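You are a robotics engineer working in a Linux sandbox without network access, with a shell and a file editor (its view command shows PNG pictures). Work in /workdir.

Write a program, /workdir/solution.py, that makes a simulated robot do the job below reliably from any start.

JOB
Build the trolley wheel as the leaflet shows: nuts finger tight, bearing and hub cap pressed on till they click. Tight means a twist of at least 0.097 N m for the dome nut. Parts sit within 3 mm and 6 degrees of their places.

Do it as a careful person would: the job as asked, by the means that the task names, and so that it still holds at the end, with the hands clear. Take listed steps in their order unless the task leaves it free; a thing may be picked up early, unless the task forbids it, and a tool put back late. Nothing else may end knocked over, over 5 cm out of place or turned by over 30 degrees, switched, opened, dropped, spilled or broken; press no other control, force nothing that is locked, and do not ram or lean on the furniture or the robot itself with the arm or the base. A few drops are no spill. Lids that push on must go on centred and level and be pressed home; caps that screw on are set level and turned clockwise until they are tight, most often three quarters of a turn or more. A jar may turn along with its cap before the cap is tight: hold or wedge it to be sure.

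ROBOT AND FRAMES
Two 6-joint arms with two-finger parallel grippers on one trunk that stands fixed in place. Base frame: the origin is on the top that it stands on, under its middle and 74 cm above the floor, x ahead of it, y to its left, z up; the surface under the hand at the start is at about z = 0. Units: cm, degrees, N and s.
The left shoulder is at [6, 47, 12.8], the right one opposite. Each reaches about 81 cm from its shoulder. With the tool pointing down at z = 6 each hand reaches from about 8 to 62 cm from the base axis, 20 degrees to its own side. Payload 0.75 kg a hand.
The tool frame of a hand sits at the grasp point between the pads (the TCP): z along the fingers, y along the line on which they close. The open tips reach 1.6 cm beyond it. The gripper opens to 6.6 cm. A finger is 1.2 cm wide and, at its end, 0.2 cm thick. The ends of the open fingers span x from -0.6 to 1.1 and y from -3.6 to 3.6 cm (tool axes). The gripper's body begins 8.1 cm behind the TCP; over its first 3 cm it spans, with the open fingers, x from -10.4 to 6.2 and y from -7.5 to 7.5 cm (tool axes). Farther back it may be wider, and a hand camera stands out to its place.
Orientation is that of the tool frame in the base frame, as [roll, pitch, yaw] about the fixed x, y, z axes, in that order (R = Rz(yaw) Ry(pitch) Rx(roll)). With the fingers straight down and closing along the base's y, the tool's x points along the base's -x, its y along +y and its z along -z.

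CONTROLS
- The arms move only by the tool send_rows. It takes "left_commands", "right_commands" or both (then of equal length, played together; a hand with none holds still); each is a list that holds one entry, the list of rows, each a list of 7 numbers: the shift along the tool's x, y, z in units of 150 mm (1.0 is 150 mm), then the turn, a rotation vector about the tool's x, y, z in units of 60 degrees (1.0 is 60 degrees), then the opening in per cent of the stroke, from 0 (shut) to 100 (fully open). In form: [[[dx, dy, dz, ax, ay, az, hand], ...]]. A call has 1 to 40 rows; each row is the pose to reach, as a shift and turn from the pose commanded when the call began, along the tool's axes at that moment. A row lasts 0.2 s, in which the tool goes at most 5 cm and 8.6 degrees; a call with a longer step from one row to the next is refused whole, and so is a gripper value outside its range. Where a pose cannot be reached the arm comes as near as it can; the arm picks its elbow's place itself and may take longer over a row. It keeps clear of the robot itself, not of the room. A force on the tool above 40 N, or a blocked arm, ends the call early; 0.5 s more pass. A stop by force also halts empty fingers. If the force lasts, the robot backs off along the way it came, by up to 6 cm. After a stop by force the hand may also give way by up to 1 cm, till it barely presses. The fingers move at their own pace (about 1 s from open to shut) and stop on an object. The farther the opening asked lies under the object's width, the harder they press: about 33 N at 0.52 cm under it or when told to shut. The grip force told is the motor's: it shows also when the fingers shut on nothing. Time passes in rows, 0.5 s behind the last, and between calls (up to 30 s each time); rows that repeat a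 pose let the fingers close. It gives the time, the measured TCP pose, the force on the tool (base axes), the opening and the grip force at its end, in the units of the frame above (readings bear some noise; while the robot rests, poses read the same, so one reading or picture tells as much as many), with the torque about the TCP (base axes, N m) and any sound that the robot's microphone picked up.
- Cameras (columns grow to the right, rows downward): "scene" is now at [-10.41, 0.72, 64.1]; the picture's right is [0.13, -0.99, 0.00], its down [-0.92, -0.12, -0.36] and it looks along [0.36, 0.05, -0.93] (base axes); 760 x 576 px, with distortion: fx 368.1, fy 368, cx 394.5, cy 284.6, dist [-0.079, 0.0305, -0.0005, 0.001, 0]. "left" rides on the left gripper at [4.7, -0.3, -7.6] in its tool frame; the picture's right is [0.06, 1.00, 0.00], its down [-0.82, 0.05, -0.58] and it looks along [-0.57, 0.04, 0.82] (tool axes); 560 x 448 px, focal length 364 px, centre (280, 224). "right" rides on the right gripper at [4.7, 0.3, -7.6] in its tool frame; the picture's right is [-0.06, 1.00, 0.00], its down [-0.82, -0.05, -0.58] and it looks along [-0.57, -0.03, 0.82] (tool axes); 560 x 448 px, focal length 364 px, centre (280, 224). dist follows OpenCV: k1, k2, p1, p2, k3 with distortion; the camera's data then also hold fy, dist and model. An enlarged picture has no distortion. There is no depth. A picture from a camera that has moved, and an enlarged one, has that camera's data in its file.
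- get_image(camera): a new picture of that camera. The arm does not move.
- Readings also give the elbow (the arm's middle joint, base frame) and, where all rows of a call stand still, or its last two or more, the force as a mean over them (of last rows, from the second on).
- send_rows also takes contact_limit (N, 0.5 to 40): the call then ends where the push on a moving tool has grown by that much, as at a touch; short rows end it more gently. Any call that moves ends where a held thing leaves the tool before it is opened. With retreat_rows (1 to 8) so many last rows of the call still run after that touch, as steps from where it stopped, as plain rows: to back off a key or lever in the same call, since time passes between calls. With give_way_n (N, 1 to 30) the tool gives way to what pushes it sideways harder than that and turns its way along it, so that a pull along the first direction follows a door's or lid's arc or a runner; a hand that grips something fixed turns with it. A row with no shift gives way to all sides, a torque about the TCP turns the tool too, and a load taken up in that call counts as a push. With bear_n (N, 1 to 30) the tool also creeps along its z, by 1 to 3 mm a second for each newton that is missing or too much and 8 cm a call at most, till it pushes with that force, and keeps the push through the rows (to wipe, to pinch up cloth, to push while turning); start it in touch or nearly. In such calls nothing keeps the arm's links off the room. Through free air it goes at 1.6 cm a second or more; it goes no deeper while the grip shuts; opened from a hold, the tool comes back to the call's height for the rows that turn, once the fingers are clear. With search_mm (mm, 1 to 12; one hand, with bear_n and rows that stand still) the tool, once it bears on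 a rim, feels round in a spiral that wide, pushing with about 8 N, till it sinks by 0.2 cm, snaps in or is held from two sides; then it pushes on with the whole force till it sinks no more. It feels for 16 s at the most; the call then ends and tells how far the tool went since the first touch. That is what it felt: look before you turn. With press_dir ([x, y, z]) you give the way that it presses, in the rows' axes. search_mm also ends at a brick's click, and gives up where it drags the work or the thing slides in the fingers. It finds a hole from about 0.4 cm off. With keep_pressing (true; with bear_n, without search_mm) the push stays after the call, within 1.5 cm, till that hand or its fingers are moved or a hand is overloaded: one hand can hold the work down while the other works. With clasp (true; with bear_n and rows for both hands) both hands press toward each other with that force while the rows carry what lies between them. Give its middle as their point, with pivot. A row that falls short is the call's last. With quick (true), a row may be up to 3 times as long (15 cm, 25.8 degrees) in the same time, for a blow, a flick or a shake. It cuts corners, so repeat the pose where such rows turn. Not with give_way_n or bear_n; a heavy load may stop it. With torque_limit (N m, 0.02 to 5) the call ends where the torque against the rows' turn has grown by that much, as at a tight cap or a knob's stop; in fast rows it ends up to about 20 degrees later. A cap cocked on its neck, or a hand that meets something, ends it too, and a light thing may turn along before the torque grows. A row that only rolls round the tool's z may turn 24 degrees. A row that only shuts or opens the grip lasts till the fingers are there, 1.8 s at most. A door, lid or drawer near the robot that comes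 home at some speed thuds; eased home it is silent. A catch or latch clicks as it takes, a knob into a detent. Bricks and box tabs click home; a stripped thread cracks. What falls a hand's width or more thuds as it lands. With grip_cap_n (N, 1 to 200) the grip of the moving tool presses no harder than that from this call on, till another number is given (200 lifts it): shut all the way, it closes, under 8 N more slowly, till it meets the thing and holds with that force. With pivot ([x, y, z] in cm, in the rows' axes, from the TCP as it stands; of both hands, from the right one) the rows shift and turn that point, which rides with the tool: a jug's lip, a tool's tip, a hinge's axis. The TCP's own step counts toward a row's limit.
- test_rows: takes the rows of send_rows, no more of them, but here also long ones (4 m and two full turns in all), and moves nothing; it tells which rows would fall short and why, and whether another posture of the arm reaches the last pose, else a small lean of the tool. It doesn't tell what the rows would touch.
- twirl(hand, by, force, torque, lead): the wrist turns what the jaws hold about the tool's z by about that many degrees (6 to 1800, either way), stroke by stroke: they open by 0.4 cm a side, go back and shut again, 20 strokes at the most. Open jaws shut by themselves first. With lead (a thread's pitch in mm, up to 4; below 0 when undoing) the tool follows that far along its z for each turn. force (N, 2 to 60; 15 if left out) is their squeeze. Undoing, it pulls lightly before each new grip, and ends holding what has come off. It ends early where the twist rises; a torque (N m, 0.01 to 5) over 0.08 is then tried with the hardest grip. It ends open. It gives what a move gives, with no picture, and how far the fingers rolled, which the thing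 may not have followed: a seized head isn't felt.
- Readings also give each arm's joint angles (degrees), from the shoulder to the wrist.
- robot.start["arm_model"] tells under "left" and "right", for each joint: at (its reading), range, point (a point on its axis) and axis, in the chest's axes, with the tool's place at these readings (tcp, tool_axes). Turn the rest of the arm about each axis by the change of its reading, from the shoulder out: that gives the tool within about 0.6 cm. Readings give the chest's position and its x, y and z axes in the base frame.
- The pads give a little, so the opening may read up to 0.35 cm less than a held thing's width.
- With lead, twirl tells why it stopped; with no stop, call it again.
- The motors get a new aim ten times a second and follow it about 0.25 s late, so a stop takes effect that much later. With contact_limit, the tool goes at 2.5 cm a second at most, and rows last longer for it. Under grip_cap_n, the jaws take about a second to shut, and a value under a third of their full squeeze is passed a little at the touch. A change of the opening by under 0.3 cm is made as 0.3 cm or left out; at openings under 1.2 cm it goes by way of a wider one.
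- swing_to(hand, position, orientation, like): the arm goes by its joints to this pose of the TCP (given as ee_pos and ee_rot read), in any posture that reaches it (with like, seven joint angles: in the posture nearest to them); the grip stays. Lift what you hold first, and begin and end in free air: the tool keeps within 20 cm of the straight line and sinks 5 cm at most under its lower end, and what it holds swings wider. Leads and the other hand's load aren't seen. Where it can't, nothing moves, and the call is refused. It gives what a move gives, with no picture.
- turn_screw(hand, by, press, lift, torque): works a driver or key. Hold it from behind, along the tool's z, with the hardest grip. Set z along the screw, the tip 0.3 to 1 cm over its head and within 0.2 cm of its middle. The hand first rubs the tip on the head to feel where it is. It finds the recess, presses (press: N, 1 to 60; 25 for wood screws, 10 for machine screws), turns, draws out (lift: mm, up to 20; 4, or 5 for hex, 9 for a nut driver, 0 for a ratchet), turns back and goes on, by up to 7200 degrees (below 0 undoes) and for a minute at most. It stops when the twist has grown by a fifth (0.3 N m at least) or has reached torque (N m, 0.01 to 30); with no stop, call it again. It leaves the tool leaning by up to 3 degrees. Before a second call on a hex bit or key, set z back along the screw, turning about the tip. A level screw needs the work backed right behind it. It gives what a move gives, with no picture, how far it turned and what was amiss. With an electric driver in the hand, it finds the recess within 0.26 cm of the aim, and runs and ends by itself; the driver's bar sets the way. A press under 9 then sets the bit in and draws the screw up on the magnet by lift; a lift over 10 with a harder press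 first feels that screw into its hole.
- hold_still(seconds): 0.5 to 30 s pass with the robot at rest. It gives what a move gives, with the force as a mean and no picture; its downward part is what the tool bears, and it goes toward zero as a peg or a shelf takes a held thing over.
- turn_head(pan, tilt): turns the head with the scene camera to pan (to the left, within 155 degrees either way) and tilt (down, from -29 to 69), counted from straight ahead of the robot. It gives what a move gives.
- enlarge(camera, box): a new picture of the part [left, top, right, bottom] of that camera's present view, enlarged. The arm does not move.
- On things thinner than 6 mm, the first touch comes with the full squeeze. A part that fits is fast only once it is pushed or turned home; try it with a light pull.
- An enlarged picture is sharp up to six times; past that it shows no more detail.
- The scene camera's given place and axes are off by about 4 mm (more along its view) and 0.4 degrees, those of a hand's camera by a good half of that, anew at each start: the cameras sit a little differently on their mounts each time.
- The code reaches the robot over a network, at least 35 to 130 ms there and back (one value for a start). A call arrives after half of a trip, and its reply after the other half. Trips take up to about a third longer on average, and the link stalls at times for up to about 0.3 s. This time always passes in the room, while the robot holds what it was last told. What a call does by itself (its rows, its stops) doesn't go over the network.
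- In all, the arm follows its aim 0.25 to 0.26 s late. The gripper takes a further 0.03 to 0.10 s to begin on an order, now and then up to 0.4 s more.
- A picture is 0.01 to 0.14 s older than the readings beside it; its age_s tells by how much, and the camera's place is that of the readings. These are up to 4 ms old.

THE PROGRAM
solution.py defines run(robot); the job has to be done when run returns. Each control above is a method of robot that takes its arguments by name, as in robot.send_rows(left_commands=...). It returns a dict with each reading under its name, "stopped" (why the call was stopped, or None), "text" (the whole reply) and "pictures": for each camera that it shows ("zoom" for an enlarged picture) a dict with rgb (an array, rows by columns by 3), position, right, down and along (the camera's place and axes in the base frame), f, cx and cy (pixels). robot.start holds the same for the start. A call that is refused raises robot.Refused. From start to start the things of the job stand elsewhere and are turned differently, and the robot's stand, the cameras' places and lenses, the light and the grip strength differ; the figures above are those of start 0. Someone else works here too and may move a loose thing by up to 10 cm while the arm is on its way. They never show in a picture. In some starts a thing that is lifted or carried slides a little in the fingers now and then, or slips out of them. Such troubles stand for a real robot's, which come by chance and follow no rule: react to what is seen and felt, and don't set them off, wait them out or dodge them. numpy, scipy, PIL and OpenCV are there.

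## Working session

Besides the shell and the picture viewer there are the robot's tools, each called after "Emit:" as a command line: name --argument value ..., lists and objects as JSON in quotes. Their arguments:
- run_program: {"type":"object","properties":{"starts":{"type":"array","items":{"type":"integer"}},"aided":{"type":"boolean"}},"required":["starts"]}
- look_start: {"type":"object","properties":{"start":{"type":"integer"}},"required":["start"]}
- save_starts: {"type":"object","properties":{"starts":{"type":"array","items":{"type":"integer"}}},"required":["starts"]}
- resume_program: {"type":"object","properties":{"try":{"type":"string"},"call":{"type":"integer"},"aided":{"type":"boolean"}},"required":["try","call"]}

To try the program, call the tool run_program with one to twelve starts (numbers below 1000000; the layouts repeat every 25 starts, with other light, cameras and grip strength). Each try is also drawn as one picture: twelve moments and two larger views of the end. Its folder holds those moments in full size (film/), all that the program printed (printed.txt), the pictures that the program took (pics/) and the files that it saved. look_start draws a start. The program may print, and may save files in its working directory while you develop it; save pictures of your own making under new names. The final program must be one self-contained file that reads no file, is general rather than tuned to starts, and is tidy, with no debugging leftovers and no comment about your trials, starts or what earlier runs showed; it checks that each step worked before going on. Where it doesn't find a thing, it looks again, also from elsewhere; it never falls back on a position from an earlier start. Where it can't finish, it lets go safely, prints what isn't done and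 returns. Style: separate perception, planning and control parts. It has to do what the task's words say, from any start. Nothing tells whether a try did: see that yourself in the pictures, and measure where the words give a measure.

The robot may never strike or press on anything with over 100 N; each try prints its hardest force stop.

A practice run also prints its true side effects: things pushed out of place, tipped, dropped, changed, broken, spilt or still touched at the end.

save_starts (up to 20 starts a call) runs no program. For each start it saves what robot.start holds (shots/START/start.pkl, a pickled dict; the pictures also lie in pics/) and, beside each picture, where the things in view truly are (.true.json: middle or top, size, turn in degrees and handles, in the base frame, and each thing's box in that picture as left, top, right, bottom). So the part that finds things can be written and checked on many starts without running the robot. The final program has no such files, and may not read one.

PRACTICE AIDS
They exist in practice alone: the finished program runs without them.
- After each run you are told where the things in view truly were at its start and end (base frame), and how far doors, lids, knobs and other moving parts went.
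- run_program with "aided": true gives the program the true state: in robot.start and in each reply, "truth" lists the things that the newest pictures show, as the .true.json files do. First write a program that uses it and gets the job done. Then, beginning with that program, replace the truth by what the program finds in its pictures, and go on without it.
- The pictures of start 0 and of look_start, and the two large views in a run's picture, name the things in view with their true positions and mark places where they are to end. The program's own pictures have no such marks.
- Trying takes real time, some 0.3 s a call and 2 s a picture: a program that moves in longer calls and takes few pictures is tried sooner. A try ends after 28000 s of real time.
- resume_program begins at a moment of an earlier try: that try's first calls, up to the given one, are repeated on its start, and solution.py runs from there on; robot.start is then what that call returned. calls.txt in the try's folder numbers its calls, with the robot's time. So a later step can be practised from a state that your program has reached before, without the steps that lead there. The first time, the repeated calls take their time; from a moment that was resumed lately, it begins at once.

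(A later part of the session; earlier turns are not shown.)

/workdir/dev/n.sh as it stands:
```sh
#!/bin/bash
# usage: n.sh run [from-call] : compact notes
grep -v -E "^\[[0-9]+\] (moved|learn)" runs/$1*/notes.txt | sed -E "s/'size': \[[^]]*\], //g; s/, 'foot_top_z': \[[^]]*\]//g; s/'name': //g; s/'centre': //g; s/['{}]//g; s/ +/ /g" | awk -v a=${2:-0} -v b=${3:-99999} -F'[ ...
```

```bash
cd /workdir && W=220 dev/n.sh 063_start360 | grep -E "step|nut started|regrip|run|twirl" | head -90; echo; W=220 dev/n.sh 059_start343 | grep -E "step|nut started|regrip|run|twirl" | head -90
```

```text
[204] nut started [ 0.02 -0. 5.96] (nut, [20.6, -6.2, 6.7], 0, rel, 166, wheel, [17.4, -3.9], -36.0)
[213] regrip 0.14 [ 0.03 -0.12] 0.35
[218] regrip 0.24 [ 0.06 -0.08] 0.33
[222] regrip 0.03 [ 0.11 -0. ] 0.33
[227] regrip 0.03 [ 0. -0.04] 0.14
[232] regrip 0.02 [ 0. -0.08] 0.33
[237] regrip 0.02 [ 0.01 -0.04] 0.22
[242] regrip -0.03 [ 0. -0.08] 0.13
[247] regrip 0.0 [ 0.01 -0.08] 0.11
[252] regrip -0.04 [ 0. -0.11] 0.04
[257] regrip -0.05 [ 0.03 -0.08] 0.09
[262] regrip -0.06 [ 0.02 -0.07] 0.28
[267] regrip -0.07 [-0.01 -0.08] 0.34
[272] regrip -0.06 [ 0.04 -0.09] 0.24
[274] step 0.65 0.27 1.21 29.4 (nut, [20.5, -6.2, 6.1], 0, rel, 57, wheel, [17.3, -3.9], -36.0)
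[275] step 0.42 0.29 1.21 29.6 (nut, [20.5, -6.2, 6.1], 0, rel, 44, wheel, [17.3, -3.9], -36.0)
[276] step 0.57 0.28 1.21 29.1 (nut, [20.5, -6.2, 6.1], 0, rel, 33, wheel, [17.3, -3.9], -36.0)
[277] step 0.44 0.28 1.21 29.3 (nut, [20.5, -6.2, 6.1], 0, rel, 20, wheel, [17.3, -3.9], -36.0)
[278] step 0.63 0.27 1.21 28.4 (nut, [20.5, -6.2, 6.1], 0, rel, 8, wheel, [17.3, -3.9], -36.0)
[279] step 0.53 0.27 1.21 29.1 (nut, [20.5, -6.2, 6.1], 0, rel, -4, wheel, [17.3, -3.9], -36.0)
[280] step 0.6 0.26 1.21 29.1 (nut, [20.5, -6.2, 6.0], 0, rel, -16, wheel, [17.3, -3.9], -36.0)
[281] step 1.27 0.26 1.23 29.5 (nut, [20.5, -6.2, 6.0], 0, rel, -25, wheel, [17.3, -3.9], -36.0)
[319] nut started [0.03 0.02 5.91] (nut, [14.2, -1.6, 6.7], 0, rel, -90, wheel, [17.3, -3.9], -36.0)
[325] regrip -0.07 [-0.12 -0.04] 0.12
[330] regrip -0.04 [-0.12 -0.02] 0.32
[335] regrip -0.07 [-0.14 0.04] 0.29
[340] regrip -0.06 [-0.15 0.04] 0.19
[345] regrip -0.08 [-0.13 -0. ] 0.26
[350] regrip -0.09 [-0.14 -0. ] 0.22
[355] regrip -0.09 [-0.15 -0.02] 0.0
[357] step 0.44 0.26 1.21 29.1 (nut, [14.0, -1.8, 6.1], 0, rel, 162, wheel, [17.1, -4.1], -36.0)
[358] step 0.5 0.26 1.21 29.4 (nut, [14.0, -1.8, 6.1], 0, rel, 150, wheel, [17.1, -4.1], -36.0)
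[359] step 0.39 0.25 1.21 29.4 (nut, [14.0, -1.8, 6.1], 0, rel, 138, wheel, [17.1, -4.1], -36.0)
[360] step 0.24 0.25 1.21 29.0 (nut, [14.0, -1.8, 6.1], 0, rel, 126, wheel, [17.1, -4.1], -36.0)
[361] step 0.44 0.24 1.21 28.6 (nut, [14.0, -1.8, 6.1], 0, rel, 114, wheel, [17.1, -4.1], -36.0)
[362] step 0.37 0.24 1.21 29.0 (nut, [14.0, -1.8, 6.1], 0, rel, 102, wheel, [17.1, -4.1], -36.0)
[363] step 0.44 0.22 1.21 29.1 (nut, [14.0, -1.8, 6.0], 0, rel, 90, wheel, [17.1, -4.1], -36.0)
[364] step 0.92 0.23 1.23 29.1 (nut, [14.0, -1.8, 6.0], 0, rel, 82, wheel, [17.1, -4.1], -36.0)
[404] nut started [0. 0.02 6.04] (nut, [19.4, -1.0, 6.7], 0, rel, -119, wheel, [17.1, -4.1], -36.0)
[411] regrip 0.13 [-0.05 0. ] 0.11
[416] regrip 0.11 [-0.01 -0.04] 0.14
[421] regrip 0.09 [ 0.03 -0.02] 0.14
[426] regrip 0.08 [-0.08 -0.03] 0.18
[431] regrip 0.06 [-0. -0.05] 0.33
[436] regrip 0.06 [ 0.04 -0.09] 0.37
[441] regrip 0.03 [ 0.03 -0.07] 0.21
[446] regrip 0.04 [-0.02 -0.09] 0.02
[451] regrip 0.06 [-0.08 -0.08] 0.22
[453] step 0.24 0.37 1.21 29.1 (nut, [19.3, -1.1, 6.1], 0, rel, 132, wheel, [17.0, -4.2], -36.0)
[454] step 0.6 0.4 1.21 28.8 (nut, [19.3, -1.1, 6.1], 0, rel, 120, wheel, [17.0, -4.3], -36.0)
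[455] step 0.22 0.4 1.21 28.8 (nut, [19.3, -1.1, 6.1], 0, rel, 107, wheel, [17.0, -4.3], -36.0)
[456] step 0.49 0.39 1.21 29.0 (nut, [19.3, -1.1, 6.1], 0, rel, 96, wheel, [17.0, -4.3], -36.0)
[457] step 0.33 0.38 1.23 29.1 (nut, [19.3, -1.1, 6.1], 0, rel, 83, wheel, [17.0, -4.3], -36.0)
[507] nut started [-0.04 -0.03 6.06] (nut, [14.7, -7.4, 6.7], 0, rel, -89, wheel, [17.0, -4.3], -36.0)
[513] regrip 0.06 [-0.07 0.01] 0.06
[518] regrip 0.03 [-0.03 -0. ] 0.21
[523] regrip 0.02 [-0.05 -0.07] 0.08
[528] regrip 0.01 [-0.1 -0.04] 0.17
[533] regrip -0.02 [-0.04 -0.06] 0.24
[538] regrip -0.06 [-0. -0.07] 0.02
[543] regrip -0.11 [-0.01 -0.09] 0.17
[545] step 0.42 0.28 1.21 29.5 (nut, [14.6, -7.7, 6.1], 0, rel, 163, wheel, [16.9, -4.5], -36.0)
[546] step 0.58 0.23 1.21 29.0 (nut, [14.6, -7.7, 6.1], 0, rel, 151, wheel, [16.9, -4.5], -36.0)
[547] step 0.52 0.23 1.21 28.7 (nut, [14.6, -7.7, 6.1], 0, rel, 139, wheel, [16.9, -4.5], -36.0)
[548] step 0.32 0.24 1.21 29.4 (nut, [14.6, -7.7, 6.1], 0, rel, 127, wheel, [16.9, -4.5], -36.0)
[549] step 0.84 0.24 1.21 28.9 (nut, [14.6, -7.7, 6.1], 0, rel, 115, wheel, [16.9, -4.5], -36.0)
[550] step 0.34 0.23 1.21 29.8 (nut, [14.6, -7.6, 6.1], 0, rel, 103, wheel, [16.9, -4.5], -36.0)
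[551] step 0.65 0.21 1.21 29.0 (nut, [14.6, -7.6, 6.0], 0, rel, 91, wheel, [16.9, -4.5], -36.0)
[552] step 0.68 0.2 1.21 28.4 (nut, [14.6, -7.6, 6.0], 0, rel, 82, wheel, [16.9, -4.5], -36.0)
[553] step 1.43 0.16 1.25 28.9 (nut, [14.6, -7.6, 6.0], 0, rel, 78, wheel, [16.9, -4.4], -36.0)

[164] nut started [0.01 0.03 5.85] (nut, [24.5, 1.6, 6.7], 0, rel, -74, wheel, [20.8, 0.2], -69.0)
[171] regrip -0.08 [-0.01 0.1 ] 0.31
[176] regrip -0.01 [-0.07 -0.03] 0.11
[181] regrip -0.02 [ 0.04 -0.02] 0.14
[186] regrip 0.01 [-0.07 0.01] 0.02
[191] regrip 0.11 [0.11 0.12] 0.1
[196] regrip -0.04 [0.05 0.09] 0.38
[201] regrip -0.19 [0.04 0.01] 0.25
[205] regrip 0.16 [-0.04 0.13] 0.25
[210] regrip -0.02 [0. 0.06] 0.06
[215] regrip -0.14 [0.06 0.02] 0.02
[217] step 0.53 0.33 1.21 32.0 (nut, [24.5, 1.6, 6.1], 0, rel, 177, wheel, [20.9, 0.2], -69.0)
[218] step 0.48 0.2 1.21 31.9 (nut, [24.5, 1.6, 6.1], 0, rel, 164, wheel, [20.9, 0.2], -69.0)
[219] step 0.59 0.06 1.21 31.5 (nut, [24.5, 1.6, 6.1], 0, rel, 152, wheel, [20.9, 0.2], -69.0)
[222] regrip -0.34 [0.08 0.12] 0.0
[226] regrip 0.14 [ 0.11 -0.01] 0.0
[228] step 0.51 0.01 1.21 31.9 (nut, [24.5, 1.6, 6.1], 0, rel, 140, wheel, [20.9, 0.2], -69.0)
[229] step 0.27 0.4 1.21 31.8 (nut, [24.5, 1.6, 6.1], 0, rel, 128, wheel, [20.9, 0.2], -69.0)
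[230] step 0.29 0.39 1.21 32.1 (nut, [24.5, 1.6, 6.1], 0, rel, 116, wheel, [20.9, 0.2], -69.0)
[231] step 0.59 0.39 1.21 31.8 (nut, [24.5, 1.6, 6.0], 0, rel, 104, wheel, [20.9, 0.2], -69.0)
[232] step 0.98 0.38 1.25 32.3 (nut, [24.5, 1.6, 6.0], 0, rel, 96, wheel, [20.9, 0.2], -69.0)
[271] nut started [-0.05 0.02 5.83] (nut, [17.3, -1.3, 6.7], 0, rel, 30, wheel, [20.9, 0.2], -68.0)
[279] regrip -0.07 [-0.02 -0.03] 0.39
[284] regrip -0.08 [-0.07 0. ] 0.07
[289] regrip -0.06 [-0.12 -0.03] 0.04
[294] regrip -0.07 [-0. 0.02] 0.19
[299] regrip 0.02 [-0.03 0. ] 0.31
[304] regrip 0.01 [-0.06 0.02] 0.19
[309] regrip -0.01 [-0. 0.02] 0.12
[314] regrip -0.05 [-0.02 0.01] 0.18
[319] regrip -0.03 [-0.02 -0.04] 0.23
[321] step 0.54 0.31 1.21 32.3 (nut, [17.3, -1.4, 6.1], 0, rel, -77, wheel, [20.9, 0.1], -68.0)
[322] step 0.4 0.31 1.21 32.1 (nut, [17.3, -1.4, 6.1], 0, rel, -89, wheel, [20.9, 0.1], -68.0)
[323] step 0.34 0.3 1.21 31.8 (nut, [17.3, -1.4, 6.1], 0, rel, -101, wheel, [20.9, 0.1], -68.0)
[324] step 0.32 0.3 1.21 32.1 (nut, [17.3, -1.4, 6.1], 0, rel, -113, wheel, [20.9, 0.1], -68.0)
[325] step 0.36 0.28 1.21 32.1 (nut, [17.3, -1.4, 6.1], 0, rel, -126, wheel, [20.9, 0.1], -68.0)
[326] step 0.36 0.21 1.21 32.0 (nut, [17.3, -1.4, 6.1], 0, rel, -138, wheel, [20.9, 0.1], -68.0)
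[327] step 0.7 0.2 1.21 31.7 (nut, [17.3, -1.4, 6.0], 0, rel, -149, wheel, [20.9, 0.1], -68.0)
[328] step 0.68 0.18 1.21 32.1 (nut, [17.2, -1.4, 6.0], 0, rel, -157, wheel, [20.9, 0.1], -68.0)
[329] step 1.0 0.12 1.25 31.9 (nut, [17.2, -1.3, 6.0], 0, rel, -163, wheel, [20.9, 0.1], -68.0)
[377] nut started [-0.02 -0.03 6.02] (nut, [19.5, 3.8, 6.7], 0, rel, -30, wheel, [20.9, 0.1], -68.0)
[383] regrip 0.06 [-0.04 0.01] 0.33
[388] regrip -0.0 [-0.11 -0.01] 0.27
[393] regrip 0.13 [-0.07 0.08] 0.27
[398] regrip -0.06 [-0.13 0.03] 0.11
[403] regrip -0.02 [-0.18 0. ] 0.07
[408] regrip -0.02 [-0.18 0. ] 0.03
[413] regrip 0.12 [-0.12 -0.01] 0.1
[415] step 0.39 0.33 1.25 32.5 (nut, [19.3, 3.6, 6.1], 0, rel, -139, wheel, [20.8, 0.0], -68.0)
[462] nut started [ 0. -0.05 5.84] (nut, [22.3, -3.7, 6.7], 0, rel, -165, wheel, [20.8, -0.1], -68.0)
[472] regrip -0.2 [ 0.03 -0.03] 0.19
[476] regrip 0.13 [ 0.08 -0.01] 0.19
[481] regrip 0.1 [ 0.02 -0.02] 0.1
[486] regrip 0.07 [-0.01 0.04] 0.0
[491] regrip 0.06 [ 0.02 -0.08] 0.31
[496] regrip 0.03 [0.05 0.01] 0.15
[501] regrip 0.02 [0.05 0.02] 0.11
[506] regrip 0.03 [ 0.07 -0. ] 0.05
[511] regrip 0.12 [0.1 0.12] 0.47
[516] regrip 0.09 [0.12 0.09] 0.32
[521] regrip 0.08 [0.1 0.01] 0.03
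[526] regrip 0.03 [0.03 0.08] 0.19
[531] regrip 0.02 [0.04 0.06] 0.42
[533] step 0.2 0.39 1.21 31.9 (nut, [22.3, -3.7, 6.1], 0, rel, 88, wheel, [20.8, -0.1], -68.0)
[534] step 0.34 0.36 1.21 32.0 (nut, [22.3, -3.7, 6.1], 0, rel, 76, wheel, [20.8, -0.1], -68.0)
[535] step 0.54 0.36 1.21 32.3 (nut, [22.3, -3.7, 6.1], 0, rel, 64, wheel, [20.8, -0.1], -68.0)
[536] step 0.47 0.35 1.21 32.2 (nut, [22.3, -3.7, 6.1], 0, rel, 52, wheel, [20.8, -0.1], -68.0)
[537] step 0.38 0.35 1.21 32.3 (nut, [22.3, -3.7, 6.1], 0, rel, 40, wheel, [20.8, -0.1], -68.0)
[538] step 0.53 0.34 1.21 32.1 (nut, [22.3, -3.7, 6.1], 0, rel, 28, wheel, [20.8, -0.1], -68.0)
[539] step 0.16 0.34 1.21 32.2 (nut, [22.3, -3.7, 6.0], 0, rel, 16, wheel, [20.8, -0.1], -68.0)
[540] step 0.84 0.31 1.25 32.0 (nut, [22.2, -3.7, 6.0], 0, rel, 6, wheel, [20.8, -0.1], -68.0)
```

```bash
cd /workdir && cat src/k_build.py
```

```text
# ======================================================================================
# Planning: the steps of the leaflet
# ======================================================================================
PITCH = 0.125                                  # of the studs' thread
THREAD_START = 5.87                            # where a nut's underside rests before it is turned
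RUN_PRESS, TIGHT_PRESS = 6.0, 12.0             # keep the hand on the nut, and the wheel from turning along
FIRST_TURN, TIGHT_STEP = 30.0, 12.0
OFF_STUD = 0.27                                # a nut that shows this far from the stud's axis is not on it
TIGHT_LAG = 0.75                               # degrees that the wrist gives under 0.15 N m
NUT_OPENING = 2.0
FINGERTIPS = np.array([PAD, 0, TIP])
HUB_FACINGS = [(0, facing) for facing in range(45, 360, 90)]
PRESS_OPENINGS = {TUBE: 0.9, BEARING: 1.5, CAP: 2.2}
ATTEMPTS = 6


def sits_right(part, aside, above):
    """Whether a pose, taken from a part's seat, is centred, low and level."""
    return part is not None and np.linalg.norm(part[:2, 3]) < aside and part[2, 3] < above and tilt_of(part) < 3


class Builder(Bench):
    def build(self):
        """Takes the leaflet's steps in order, as far as they succeed."""
        steps = [("finding the parts", self.prepare), ("the studded half", self.make_room), ("the tyre", self.fit_tyre),
                 ("the outer half", self.fit_outer_half), ("the dome nuts", self.fit_nut),
                 ("the spacer tube", self.fit_tube), ("the bearing", lambda: self.fit_pressed(BEARING)),
                 ("the hub cap", lambda: self.fit_pressed(CAP))]
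        try:
            while steps:
                note("=====", steps[0][0])
                self.attempt(steps[0][1])
                if steps[0][1] != self.fit_nut or sum(self.nuts.values()) == len(STUD_PLACES):
                    steps.pop(0)
            print("The wheel is built.")
        except Failure as failure:
            print("Stopped: %s. Not done: %s." % (failure, ", ".join(name for name, _ in steps)))
        try:
            self.attempt(self.clear_hands)
        except Failure as failure:
            print("The hands could not be parked: %s." % failure)
            if self.load:
                self.load.arm.let_go()

    def attempt(self, step):
        """Runs a step; after a failure it puts things in order and starts the step afresh."""
        self.shunned, failure = [], None
        for _ in range(ATTEMPTS):
            self.tried = []
            try:
                if failure:
                    self.recover(failure)
                return step()
            except (Failure, self.robot.Refused) as error:
                note("FAILURE", error)
                failure = error
                self.shunned += self.tried[-1:]
        raise Failure(failure)

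    def recover(self, failure):
        """Clears the hands, and the wheel of a part that has fallen on it, and makes sure where the wheel is."""
        self.clear_hands()
        if self.astray and self.astray[0] in DISCS:
            self.retrieve(*self.astray)
        if isinstance(failure, WheelLost):
            self.find_wheel()
        elif self.astray:
            self.look_over_wheel(self.witness)
        if self.astray and self.stage is STUDDED:
            self.make_room(10.0)
        self.astray = None

    def prepare(self):
        self.find_wheel()
        for arm in sorted(self.arms, key=lambda arm: arm.reach(self.wheel[:3, 3])):
            self.calibrate(arm)
        self.survey()

    def make_room(self, most=4.0):
        """Shifts the studded half a little if the tyre would meet the mast or a loose part, or be out of reach."""
        here, posts = self.wheel[:3, 3] * [1, 1, 0], self.obstacles(self.wheel[:3, 3])

        def cost(shift):
            cramped = 11.0 - clearance((here + shift)[None], posts)
            too_far = max(arm.reach(here + shift) for arm in self.arms) - 59.0
            return np.linalg.norm(shift) + 5 * max(0.0, cramped) + 5 * max(0.0, too_far)

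        shifts = [way * direction(angle) for way in (0, *np.arange(1.5, most)) for angle in range(0, 360, 15)]
        shift = min(shifts, key=cost)
        if np.linalg.norm(shift) > 0:
            arm = self.arm_for(here)
            self.look_over_wheel(arm)
            self.grab(arm, STUDDED, self.wheel)
            self.wheel = pose(shift) @ self.wheel
            self.set_down(self.wheel, 0.0)

    # ---- the large parts, guided by the other hand's camera ----
    def watch(self, eye):
        """Places a hand so that it sees the wheel from the side, clear of the other hand."""
        target = apply(self.wheel, 4 * UP)
        facing = eye.bearing(target)
        views = [((38 - distance) / 4 + (pitch + 20) / 20, eye.viewpoint(target, facing, distance, pitch, angle))
                 for distance in (38, 34, 30) for pitch, angle in ((-20, 27), (-5, 40))]
        eye.travel(self.choose(eye, views, FULL_OPENING, 20)[0], 20, opening=FULL_OPENING)

    def carry_watched(self, hover, offset, tolerance):
        """Brings the load to `hover` above the table, centred on the wheel and turned by `offset` and some
        quarter turns against it. Gives the tool's pose for that."""
        load = self.load
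        arm, kind, eye = load.arm, load.kind, self.other(load.arm)
        self.watch(eye)
        self.sight_wheel(eye)
        goal = self.wheel[:3, 3] + hover * UP
        yaws = yaw_of(self.wheel) + offset + np.arange(0, 360, 90)
        options = [(0, standing(goal + 2 * UP, yaw) @ inverse(load.held)) for yaw in yaws]
        tool, = self.choose(arm, options, 0, carry_height(kind), leaving=goal)
        arm.travel(tool, carry_height(kind))
        expected, spread = load.pose, 3.0
        for _ in range(5):
            fit = locate(eye.look_at(apply(expected, 2.5 * UP), kind.radius + spread), kind, expected, spread, 8.0)
            if fit is None or not arm.holds(kind.width):
                raise Failure("the %s does not show in the hand" % kind.name)
            expected, spread = standing(goal, nearest_yaw(yaw_of(self.wheel), yaw_of(fit.pose), kind.symmetry)), 1.0
            miss = difference(expected, fit.pose)
            tool = pose(load.pose[:3, 3] + miss[:3], turn(miss[3:]) @ load.pose[:3, :3]) @ inverse(load.held)
            note("watched", miss[:3], np.degrees(miss[3:]))
            if np.linalg.norm(miss[:2]) < tolerance and abs(miss[2]) < 0.4 and np.linalg.norm(miss[3:]) < tolerance / 4:
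                break
            arm.settle(tool, tolerance, 1.0, 3)
        return tool

    def seating_of(self, kind, eye):
        """A large part's pose in the wheel's frame, as seen by the hand that has measured the wheel from there."""
        fit = locate(eye.look_at(apply(self.wheel, 2.5 * UP), kind.radius + 1.0), kind, self.wheel, 1.0, 8.0)
        note("seated", kind.name, fit and (inverse(self.wheel) @ fit.pose)[:3, 2:].T, [(t["centre"], t["tilt"]) for t in self.robot.truth or [] if "rim" in t["name"] or "tyre" in t["name"]])
        return None if fit is None else inverse(self.wheel) @ fit.pose

    def press_down(self, spot):
        """Bears down with the shut fingertips on a `spot` in the wheel's frame."""
        arm = self.arm_for(apply(self.wheel, spot))
        self.look_over_wheel(arm)
        point = apply(self.wheel, spot)
        facings = arm.bearing(point) + np.arange(-90, 91, 30)
        options = [(0, pointing_down(point, facing) @ pose(-FINGERTIPS)) for facing in facings]
        tool, = self.choose(arm, options, 0, 12, 1.5, self.wheel[:3, 3])
        arm.travel(raised(tool, 1.5), 12, opening=0)
        arm.move(tool, 0.4, free=False)
        for force in (8, 12, 16, 16, 16):
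            arm.bear(tool, force)
        arm.bear(tool)
        arm.lift(5.0, free=False)
        self.park(arm)

    def lay_tyre(self):
        load = self.fetch(TYRE)
        arm = load.arm
        seat = raised(self.carry_watched(6.0, 45 - heading(inverse(load.held)[:3, 3]), 0.15), -5.55)
        arm.move(seat, 0.4, free=False)
        note("tyre down", difference(arm.tool, seat))
        if arm.tool[2, 3] - seat[2, 3] > 1.5:
            raise Failure("the tyre does not go down over the studded half")
        self.stage, self.loose[TYRE] = TYRED, 0
        self.release(7.0)

    def fit_tyre(self):
        if self.loose[TYRE]:
            self.lay_tyre()
        for _ in range(3):
            eye = self.witness
            self.park(self.other(eye))
            self.watch(eye)
            self.sight_wheel(eye)
            tyre = self.seating_of(TYRE, eye)
            if sits_right(tyre, 0.6, 0.6):
                return
            if tyre is None or np.linalg.norm(tyre[:2, 3]) > 1.5:
                break
            self.press_down(apply(tyre, TYRE_WALL * direction(heading(-tyre[:3, 2])) + TYRE.height * UP))
        self.stage, self.loose[TYRE], self.astray = STUDDED, 1, (TYRE, self.wheel[:3, 3])
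        raise Failure("the tyre does not sit right")

    def fit_outer_half(self):
        arm = self.fetch(OUTER).arm
        seat = raised(self.carry_watched(STUD_TOP + 0.5, 0, 0.06), RIM_FACE - STUD_TOP - 0.5)
        for height in (2.6, 1.0, 0.0):
            arm.move(raised(seat, height), 0.25, free=False)
            note("outer down", height, difference(arm.tool, raised(seat, height)), arm.reply[arm.side + "_force"])
            if arm.tool[2, 3] - seat[2, 3] > height + 0.25:
                arm.seek(6, 0.3)
                note("searched", difference(arm.tool, seat))
                break
        if arm.tool[2, 3] - seat[2, 3] > 0.6:
            raise Failure("the outer half does not go down over the studs")
        self.load = None
        arm.grip(OUTER.width + 1.0)
        arm.back_off(4)
        self.park(arm)
        if not sits_right(self.seating_of(JOINED, self.other(arm)), 1.2, 0.45):
            self.astray = OUTER, self.wheel[:3, 3]
            raise Failure("the outer half does not sit right")
        self.stage, self.loose[OUTER], self.witness = JOINED, 0, arm

    # ---- the small parts, guided by the carrying hand's camera ----
    def check_load(self):
        """Measures how a small part sits in the fingers. One that has slid far has to be gripped anew."""
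        load = self.load
        if load is None:
            return
        arm, expected = load.arm, load.arm.tool @ load.gripped
        fit = locate_held(arm.look_at(apply(expected, load.kind.height / 2 * UP), 2.6), load.kind, expected)
        if fit is None or not arm.holds(load.kind.width):
            raise Failure("the %s does not show in the fingers" % load.kind.name)
        load.held = inverse(arm.tool) @ fit.pose
        slide, allowed = difference(load.held, load.gripped), 0.25 if load.kind is NUT else 0.45
        if np.linalg.norm(slide[:3]) > allowed or np.linalg.norm(slide[3:]) > np.radians(4):
            raise Failure("the %s has slid in the fingers" % load.kind.name)

    def measure_wheel_closely(self, arm):
        """Refines the wheel's pose from what shows of it beside the fingers."""
        picture = self.wheel_picture(arm, apply(self.wheel, FLANGE_TOP * UP), 7)
        fit = refine(picture, JOINED, self.wheel)
        if fit is None:
            raise WheelLost("the wheel does not show beside the fingers")
        self.wheel = upright(fit.pose, STUD_TOP)

    def hover(self, arm, spot, facings, tolerance, point=None, opening=0):
        """Brings the load's underside, or else a `point` of the tool, to a `spot` in the wheel's frame. `facings`
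        are (cost, facing), also in the wheel's frame. Gives the tool's pose."""

        def tool_for(facing):
            return self.wheel @ pointing_down(spot, facing) @ pose(-(self.load.held[:3, 3] if point is None else point))

        options = [(cost, tool_for(facing), facing) for cost, facing in facings]
        height = options[0][1][2, 3] - spot[2] + CARRY
        _, facing = self.choose(arm, options, max(opening, 2.0), height, 0, self.wheel[:3, 3])
        view = arm.viewpoint(apply(self.wheel, FLANGE_TOP * UP), yaw_of(self.wheel) + facing, 20, angle=18)
        arm.travel(raised(view, max(0.0, height - view[2, 3])), height, opening=opening)
        self.check_load()
        self.sight_wheel(arm)
        if self.moved:
            raise Failure("the wheel has been moved")
        arm.travel(raised(tool_for(facing), 1.5), 0)
        for allowed in tolerance + 0.015 * np.arange(7):
            arm.settle(tool_for(facing), 0.7 * allowed, 1.2, 3)
            self.measure_wheel_closely(arm)
            self.check_load()
            miss = difference(tool_for(facing), arm.tool)
            note("hover miss", miss[:3], np.degrees(miss[3:]), self.load and true_miss(self.robot, self.load.kind, spot))
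            if np.linalg.norm(miss[:2]) < allowed:
                return tool_for(facing)
        raise Failure("the %s hand does not come to rest over the wheel" % arm.side)

    def find_on_wheel(self, kind, seat, most):
        """The pose, from its `seat` in the wheel's frame, of a small part that stands up to `most` over it.
        None if it shows there from no side."""
        arm, middle = self.witness, seat + (TOPS[kind][1] + most / 2) * UP
        self.park(self.other(arm))
        for twist in (0, 60, -60):
            self.view(arm, apply(self.wheel, middle), 17, twist, 12, 30)
            self.sight_wheel(arm)
            part = locate_over_seat(arm.look_at(apply(self.wheel, middle), 2.5), kind, self.wheel @ pose(seat), most)
            if part is not None:
                return inverse(self.wheel @ pose(seat)) @ part
        return None

    def nut_height(self, stud):
        """How far the nut on a stud stands over the flange; None if there is none."""
        nut = self.find_on_wheel(NUT, STUD_PLACES[stud] + FLANGE_TOP * UP, 0.8)
        return None if nut is None else nut[2, 3]

    def count_nuts(self):
        """Finds which studs carry a nut, if the wheel has been moved, and so maybe turned, before all are tight."""
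        if self.moved and self.nuts and sum(self.nuts.values()) < len(STUD_PLACES):
            studs = [stud for stud in range(len(STUD_PLACES)) if self.nut_height(stud) is not None]
            if len(studs) > len(self.nuts):
                raise Failure("the nuts on the wheel cannot be made out")
            self.nuts = dict.fromkeys(studs, all(self.nuts.values()))
            self.loose[NUT] = len(STUD_PLACES) - len(studs)
        self.moved = False

    def roll_window(self, arm):
        """The range of the hand's roll, in degrees, over which it can turn where it is."""
        ends = []
        for way in (-1, 1):
            for end in way * np.arange(152, -150, -30):
                path = [arm.tool @ pose(rotation=turn_z(angle)) for angle in np.linspace(0, end - arm.rolled, 30)]
                if crowding(path[-1], 0, MAST_POSTS) < 1.5 and arm.can_follow(path, arm.opening):
                    break
            ends.append(float(end))
        if ends[1] - ends[0] < 120:
            raise Failure("the hand has no room to turn the nut")
        return ends

    def regrip(self, arm, anchor, low, height):
        """Opens, turns back by as many flats as there is room for, and shuts on a nut that stands `height` over
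        the flange. Gives the wrist's lag when it turns freely."""
        arm.bear(anchor)
        arm.grip(NUT_OPENING)
        lag = arm.roll(anchor, -60 * ((arm.rolled - low + 2) // 60), 20)
        for _ in range(3):
            miss = arm.tool[2, 3] - TIP - (self.wheel[2, 3] + FLANGE_TOP + height + 0.35)
            note("regrip", miss, difference(arm.tool, anchor)[:2], lag)
            if abs(miss) < 0.17:
                break
            arm.settle(raised(arm.over(anchor), -miss), 0.06, 0.8, 2)
        arm.grip(0)
        if not arm.holds(NUT.width):
            raise Failure("the nut is not between the fingers")
        return lag

    def run_down(self, arm, anchor, window, height):
        """Turns a nut down by `height`, stroke by stroke."""
        while height > 0.005:
            if window[1] - arm.rolled < 30:
                self.regrip(arm, anchor, window[0], height)
            stroke = min(window[1] - arm.rolled, 360 * height / PITCH)
            arm.roll(anchor, stroke, 20, RUN_PRESS)
            height -= PITCH * stroke / 360
            note("stroke", round(stroke), height, arm.tool[2, 3] - TIP - self.wheel[2, 3] - FLANGE_TOP, arm.width, true_nut(self.robot, anchor))

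    def tighten(self, arm, anchor, window, most):
        """Turns a nut on in short steps, by `most` degrees at most, till it resists: till its corners start to
        prise the fingers apart, which takes about 0.2 N m, or the wrist keeps lagging."""
        for step in range(int(most / TIGHT_STEP)):
            tips = arm.tool[2, 3] - TIP - self.wheel[2, 3] - FLANGE_TOP
            if step == 0 or window[1] - arm.rolled < TIGHT_STEP or tips < 0.03:
                free_lag = max(0.35, self.regrip(arm, anchor, window[0], 0.0))
                narrowest, strained = arm.width, 0
            lag = arm.roll(anchor, TIGHT_STEP, 6, TIGHT_PRESS)
            narrowest, strained = min(narrowest, arm.width), strained + 1 if lag > free_lag + TIGHT_LAG else 0
            note("step", lag, tips, arm.width, arm.reply[arm.side + "_grip_force"], true_nut(self.robot, anchor))
            if arm.width > narrowest + 0.015 or strained == 3:
                return
        raise Failure("the nut does not get tight")

    def start_nut(self, stud, facings):
        """Sets a nut on a stud and gives it a first small turn. Gives the arm, the tool's pose on the stud's axis
        and the nut's way to go. If that fails, the nut is turned back first, for it may have caught the thread."""
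        arm, turned = self.fetch(NUT).arm, 0.0
        try:
            tool = raised(self.hover(arm, STUD_PLACES[stud] + (THREAD_START + 0.6) * UP, facings, 0.07), -0.7)
            arm.move(tool, 0.15, free=False)
            note("nut down", difference(arm.tool, tool), arm.rolled, true_nut(self.robot, tool))
            tool, turned = tool @ pose(self.load.held[:3, 3] * [1, 1, 0]), np.clip(168 - arm.rolled, 1, FIRST_TURN)
            arm.roll(tool, turned, 10, RUN_PRESS)
            self.measure_wheel_closely(arm)
            self.check_load()
            note("nut started", self.load.pose[:3, 3] - apply(self.wheel, STUD_PLACES[stud]), true_nut(self.robot, tool))
            if flat_distance(self.load.pose[:3, 3], apply(self.wheel, STUD_PLACES[stud])) > OFF_STUD:
                raise Failure("the nut has not gone onto its stud")
        except Failure:
            for back, rise in ((turned + 10, 0.0), (35, 2.5)):
                arm.move(raised(arm.tool, rise) @ pose(rotation=turn_z(max(-back, -168 - arm.rolled))), free=False)
                note("turned back", true_nut(self.robot, arm.tool))
            raise
        self.load, self.nuts[stud] = None, False
        self.loose[NUT] -= 1
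        return arm, tool, THREAD_START - FLANGE_TOP - PITCH * turned / 360

    def resume_nut(self, stud, facings):
        """Takes hold of a nut that is on a stud already. Gives the same as start_nut."""
        arm, height = self.witness, self.nut_height(stud)
        if height is None:
            del self.nuts[stud]
            self.loose[NUT] += 1
            raise Failure("the nut has come off its stud")
        spot = STUD_PLACES[stud] + (FLANGE_TOP + max(height, 0) + NUT.tips + 1.8) * UP
        tool = raised(self.hover(arm, spot, facings, 0.1, TIP * UP, NUT_OPENING), -1.75)
        arm.move(tool, 0.3, free=False)
        arm.grip(0)
        if not arm.holds(NUT.width):
            raise Failure("the nut is not between the fingers")
        return arm, tool, height - 0.15

    def fit_nut(self):
        """Tightens a nut that is not yet tight, or else puts on the next one, crosswise."""
        if not self.nuts:
            self.look_over_wheel(self.witness)
        self.count_nuts()
        stud = min((stud for stud in (0, 2, 1, 3) if not self.nuts.get(stud)), key=lambda stud: stud not in self.nuts)
        facings = [(abs(aside) / 90, 90 * stud + aside) for aside in range(-180, 180, 15)]
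        resumed = stud in self.nuts
        arm, tool, height = (self.resume_nut if resumed else self.start_nut)(stud, facings)
        window = self.roll_window(arm)
        self.run_down(arm, tool, window, height)
        self.tighten(arm, tool, window, 900 if resumed else 300)
        arm.bear(tool)
        arm.grip(NUT_OPENING)
        arm.lift(3.0, free=False)
        height = self.nut_height(stud)
        note(true_nut(self.robot, tool))
        if height is None or height > 0.25:
            raise Failure("the nut is not down on the flange")
        self.nuts[stud] = True

    def press_home(self, kind, part):
        """Presses a part on the hub down with both fingertips, ever harder till it clicks. Of a cocked one, a
        finger meets the high side first."""
        arm, top = self.witness, SEATS[kind] + part[2, 3] + kind.height
        spot = max(top + np.linalg.norm(part[:2, 2]), BOSS_TOP) + 0.4
        facings = [(abs(direction(facing) @ part[:3, 2]) * 20, facing) for _, facing in HUB_FACINGS]
        tool = self.hover(arm, spot * UP, facings, 0.12, FINGERTIPS, PRESS_OPENINGS[kind])
        arm.lift(top - spot - 0.1, 0.3, free=False)
        force, most = 6.0, 24.0 if kind is TUBE else 50.0
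        while force < most and (kind is TUBE or not self.clicked()):
            before = arm.tool[2, 3]
            reply = arm.bear(tool, force)
            note("press", force, arm.tool[2, 3] - TIP - self.wheel[2, 3], reply[arm.side + "_force"], true_miss(self.robot, kind, UP * 0))
            force += 10 if reply["stopped"] else 1 if before - arm.tool[2, 3] > 0.15 else 4
        arm.bear(tool)
        arm.lift(3.0, free=False)

    def find_on_hub(self, kind):
        part = self.find_on_wheel(kind, SEATS[kind] * UP, 2.5 if kind is TUBE else 1.2)
        note(true_miss(self.robot, kind, UP * 0))
        if part is None:
            self.loose[kind], self.astray = 1, (kind, self.wheel[:3, 3])
            raise Failure("the %s is not on the hub" % kind.name)
        return part

    def insert_tube(self):
        arm = self.fetch(TUBE).arm
        tool = self.hover(arm, (POCKET_FLOOR + 0.35) * UP, HUB_FACINGS, 0.07)
        for depth in (1.0, POCKET_FLOOR + 0.35 + TUBE.tips - BOSS_TOP - 0.25):
            arm.move(raised(tool, -depth), 0.2, free=False)
            note("tube down", difference(arm.tool, raised(tool, -depth)), true_miss(self.robot, TUBE, UP * 0))
            if arm.tool[2, 3] - tool[2, 3] + depth > 0.35:
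                arm.seek(5, 0.3)
                break
        if arm.tool[2, 3] - tool[2, 3] > -1.0:
            raise Failure("the spacer tube does not go into the hub")
        self.load, self.loose[TUBE] = None, 0
        arm.grip(TUBE.width + 0.9)
        arm.back_off(3)

    def fit_tube(self):
        self.count_nuts()
        if self.loose[TUBE]:
            self.insert_tube()
        tube = self.find_on_hub(TUBE)
        if tube[2, 3] > 0.3:
            self.press_home(TUBE, tube)
            if self.find_on_hub(TUBE)[2, 3] > 0.4:
                raise Failure("the spacer tube is not down in the hub")

    def set_on_hub(self, kind):
        """Sets the bearing or the cap on the hub and starts it in with a light push."""
        for arm in self.arms:
            arm.clicked = False
        arm, self.just_set_on = self.fetch(kind).arm, True
        tool = self.hover(arm, (BOSS_TOP + 0.3) * UP, HUB_FACINGS, 0.12 if kind is CAP else 0.07)
        arm.move(raised(tool, -0.6), 0.15, free=False)
        note("set on", difference(arm.tool, tool), true_miss(self.robot, kind, UP * 0))
        for force in (4, 8):
            arm.bear(tool, force)
            note("started", difference(arm.tool, tool), true_miss(self.robot, kind, UP * 0))
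        arm.bear(tool)
        self.loose[kind] = 0
        self.release(3.0)

    def take_bearing_off(self, part):
        """Lifts a cocked bearing off the hub, by the ends of the line that it has tipped about."""
        arm, facings = self.witness, [(0, heading(part[:3, 2]) + way) for way in (0, 180)]
        tool = raised(self.hover(arm, (BOSS_TOP + 1.3) * UP, facings, 0.1, FINGERTIPS, BEARING.width + 0.45), -1.35)
        arm.move(tool, 0.3, free=False)
        arm.bear(tool)
        arm.grip(0)
        note("taken off", difference(arm.tool, tool), arm.width, true_miss(self.robot, BEARING, UP * 0))
        if not arm.holds(BEARING.width):
            raise Failure("the fingers missed the bearing")
        self.load = Load(arm, BEARING, inverse(arm.tool) @ self.wheel @ raised(part, SEATS[BEARING]))
        self.loose[BEARING] = 1
        arm.lift(3.0, 0.5, free=False)

    def clicked(self):
        return any(arm.clicked for arm in self.arms)

    def fit_pressed(self, kind):
        self.count_nuts()
        if self.loose[kind]:
            self.set_on_hub(kind)
        part = self.find_on_hub(kind)
        lies_loose, self.just_set_on = self.just_set_on, False
        if kind is BEARING and lies_loose and tilt_of(part) > 8:
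            self.take_bearing_off(part)
            raise Failure("the bearing lay cocked on the hub")
        for _ in range(2):
            if part[2, 3] > 0.2 or not self.clicked():
                self.press_home(kind, part)
                part = self.find_on_hub(kind)
        if part[2, 3] > 0.2 or tilt_of(part) > 4:
            raise Failure("the %s is not down on its seat" % kind.name)
        if not self.clicked():
            print("The %s is down on its seat, but no click was heard." % kind.name)


def run(robot):
    Builder(robot).build()
```

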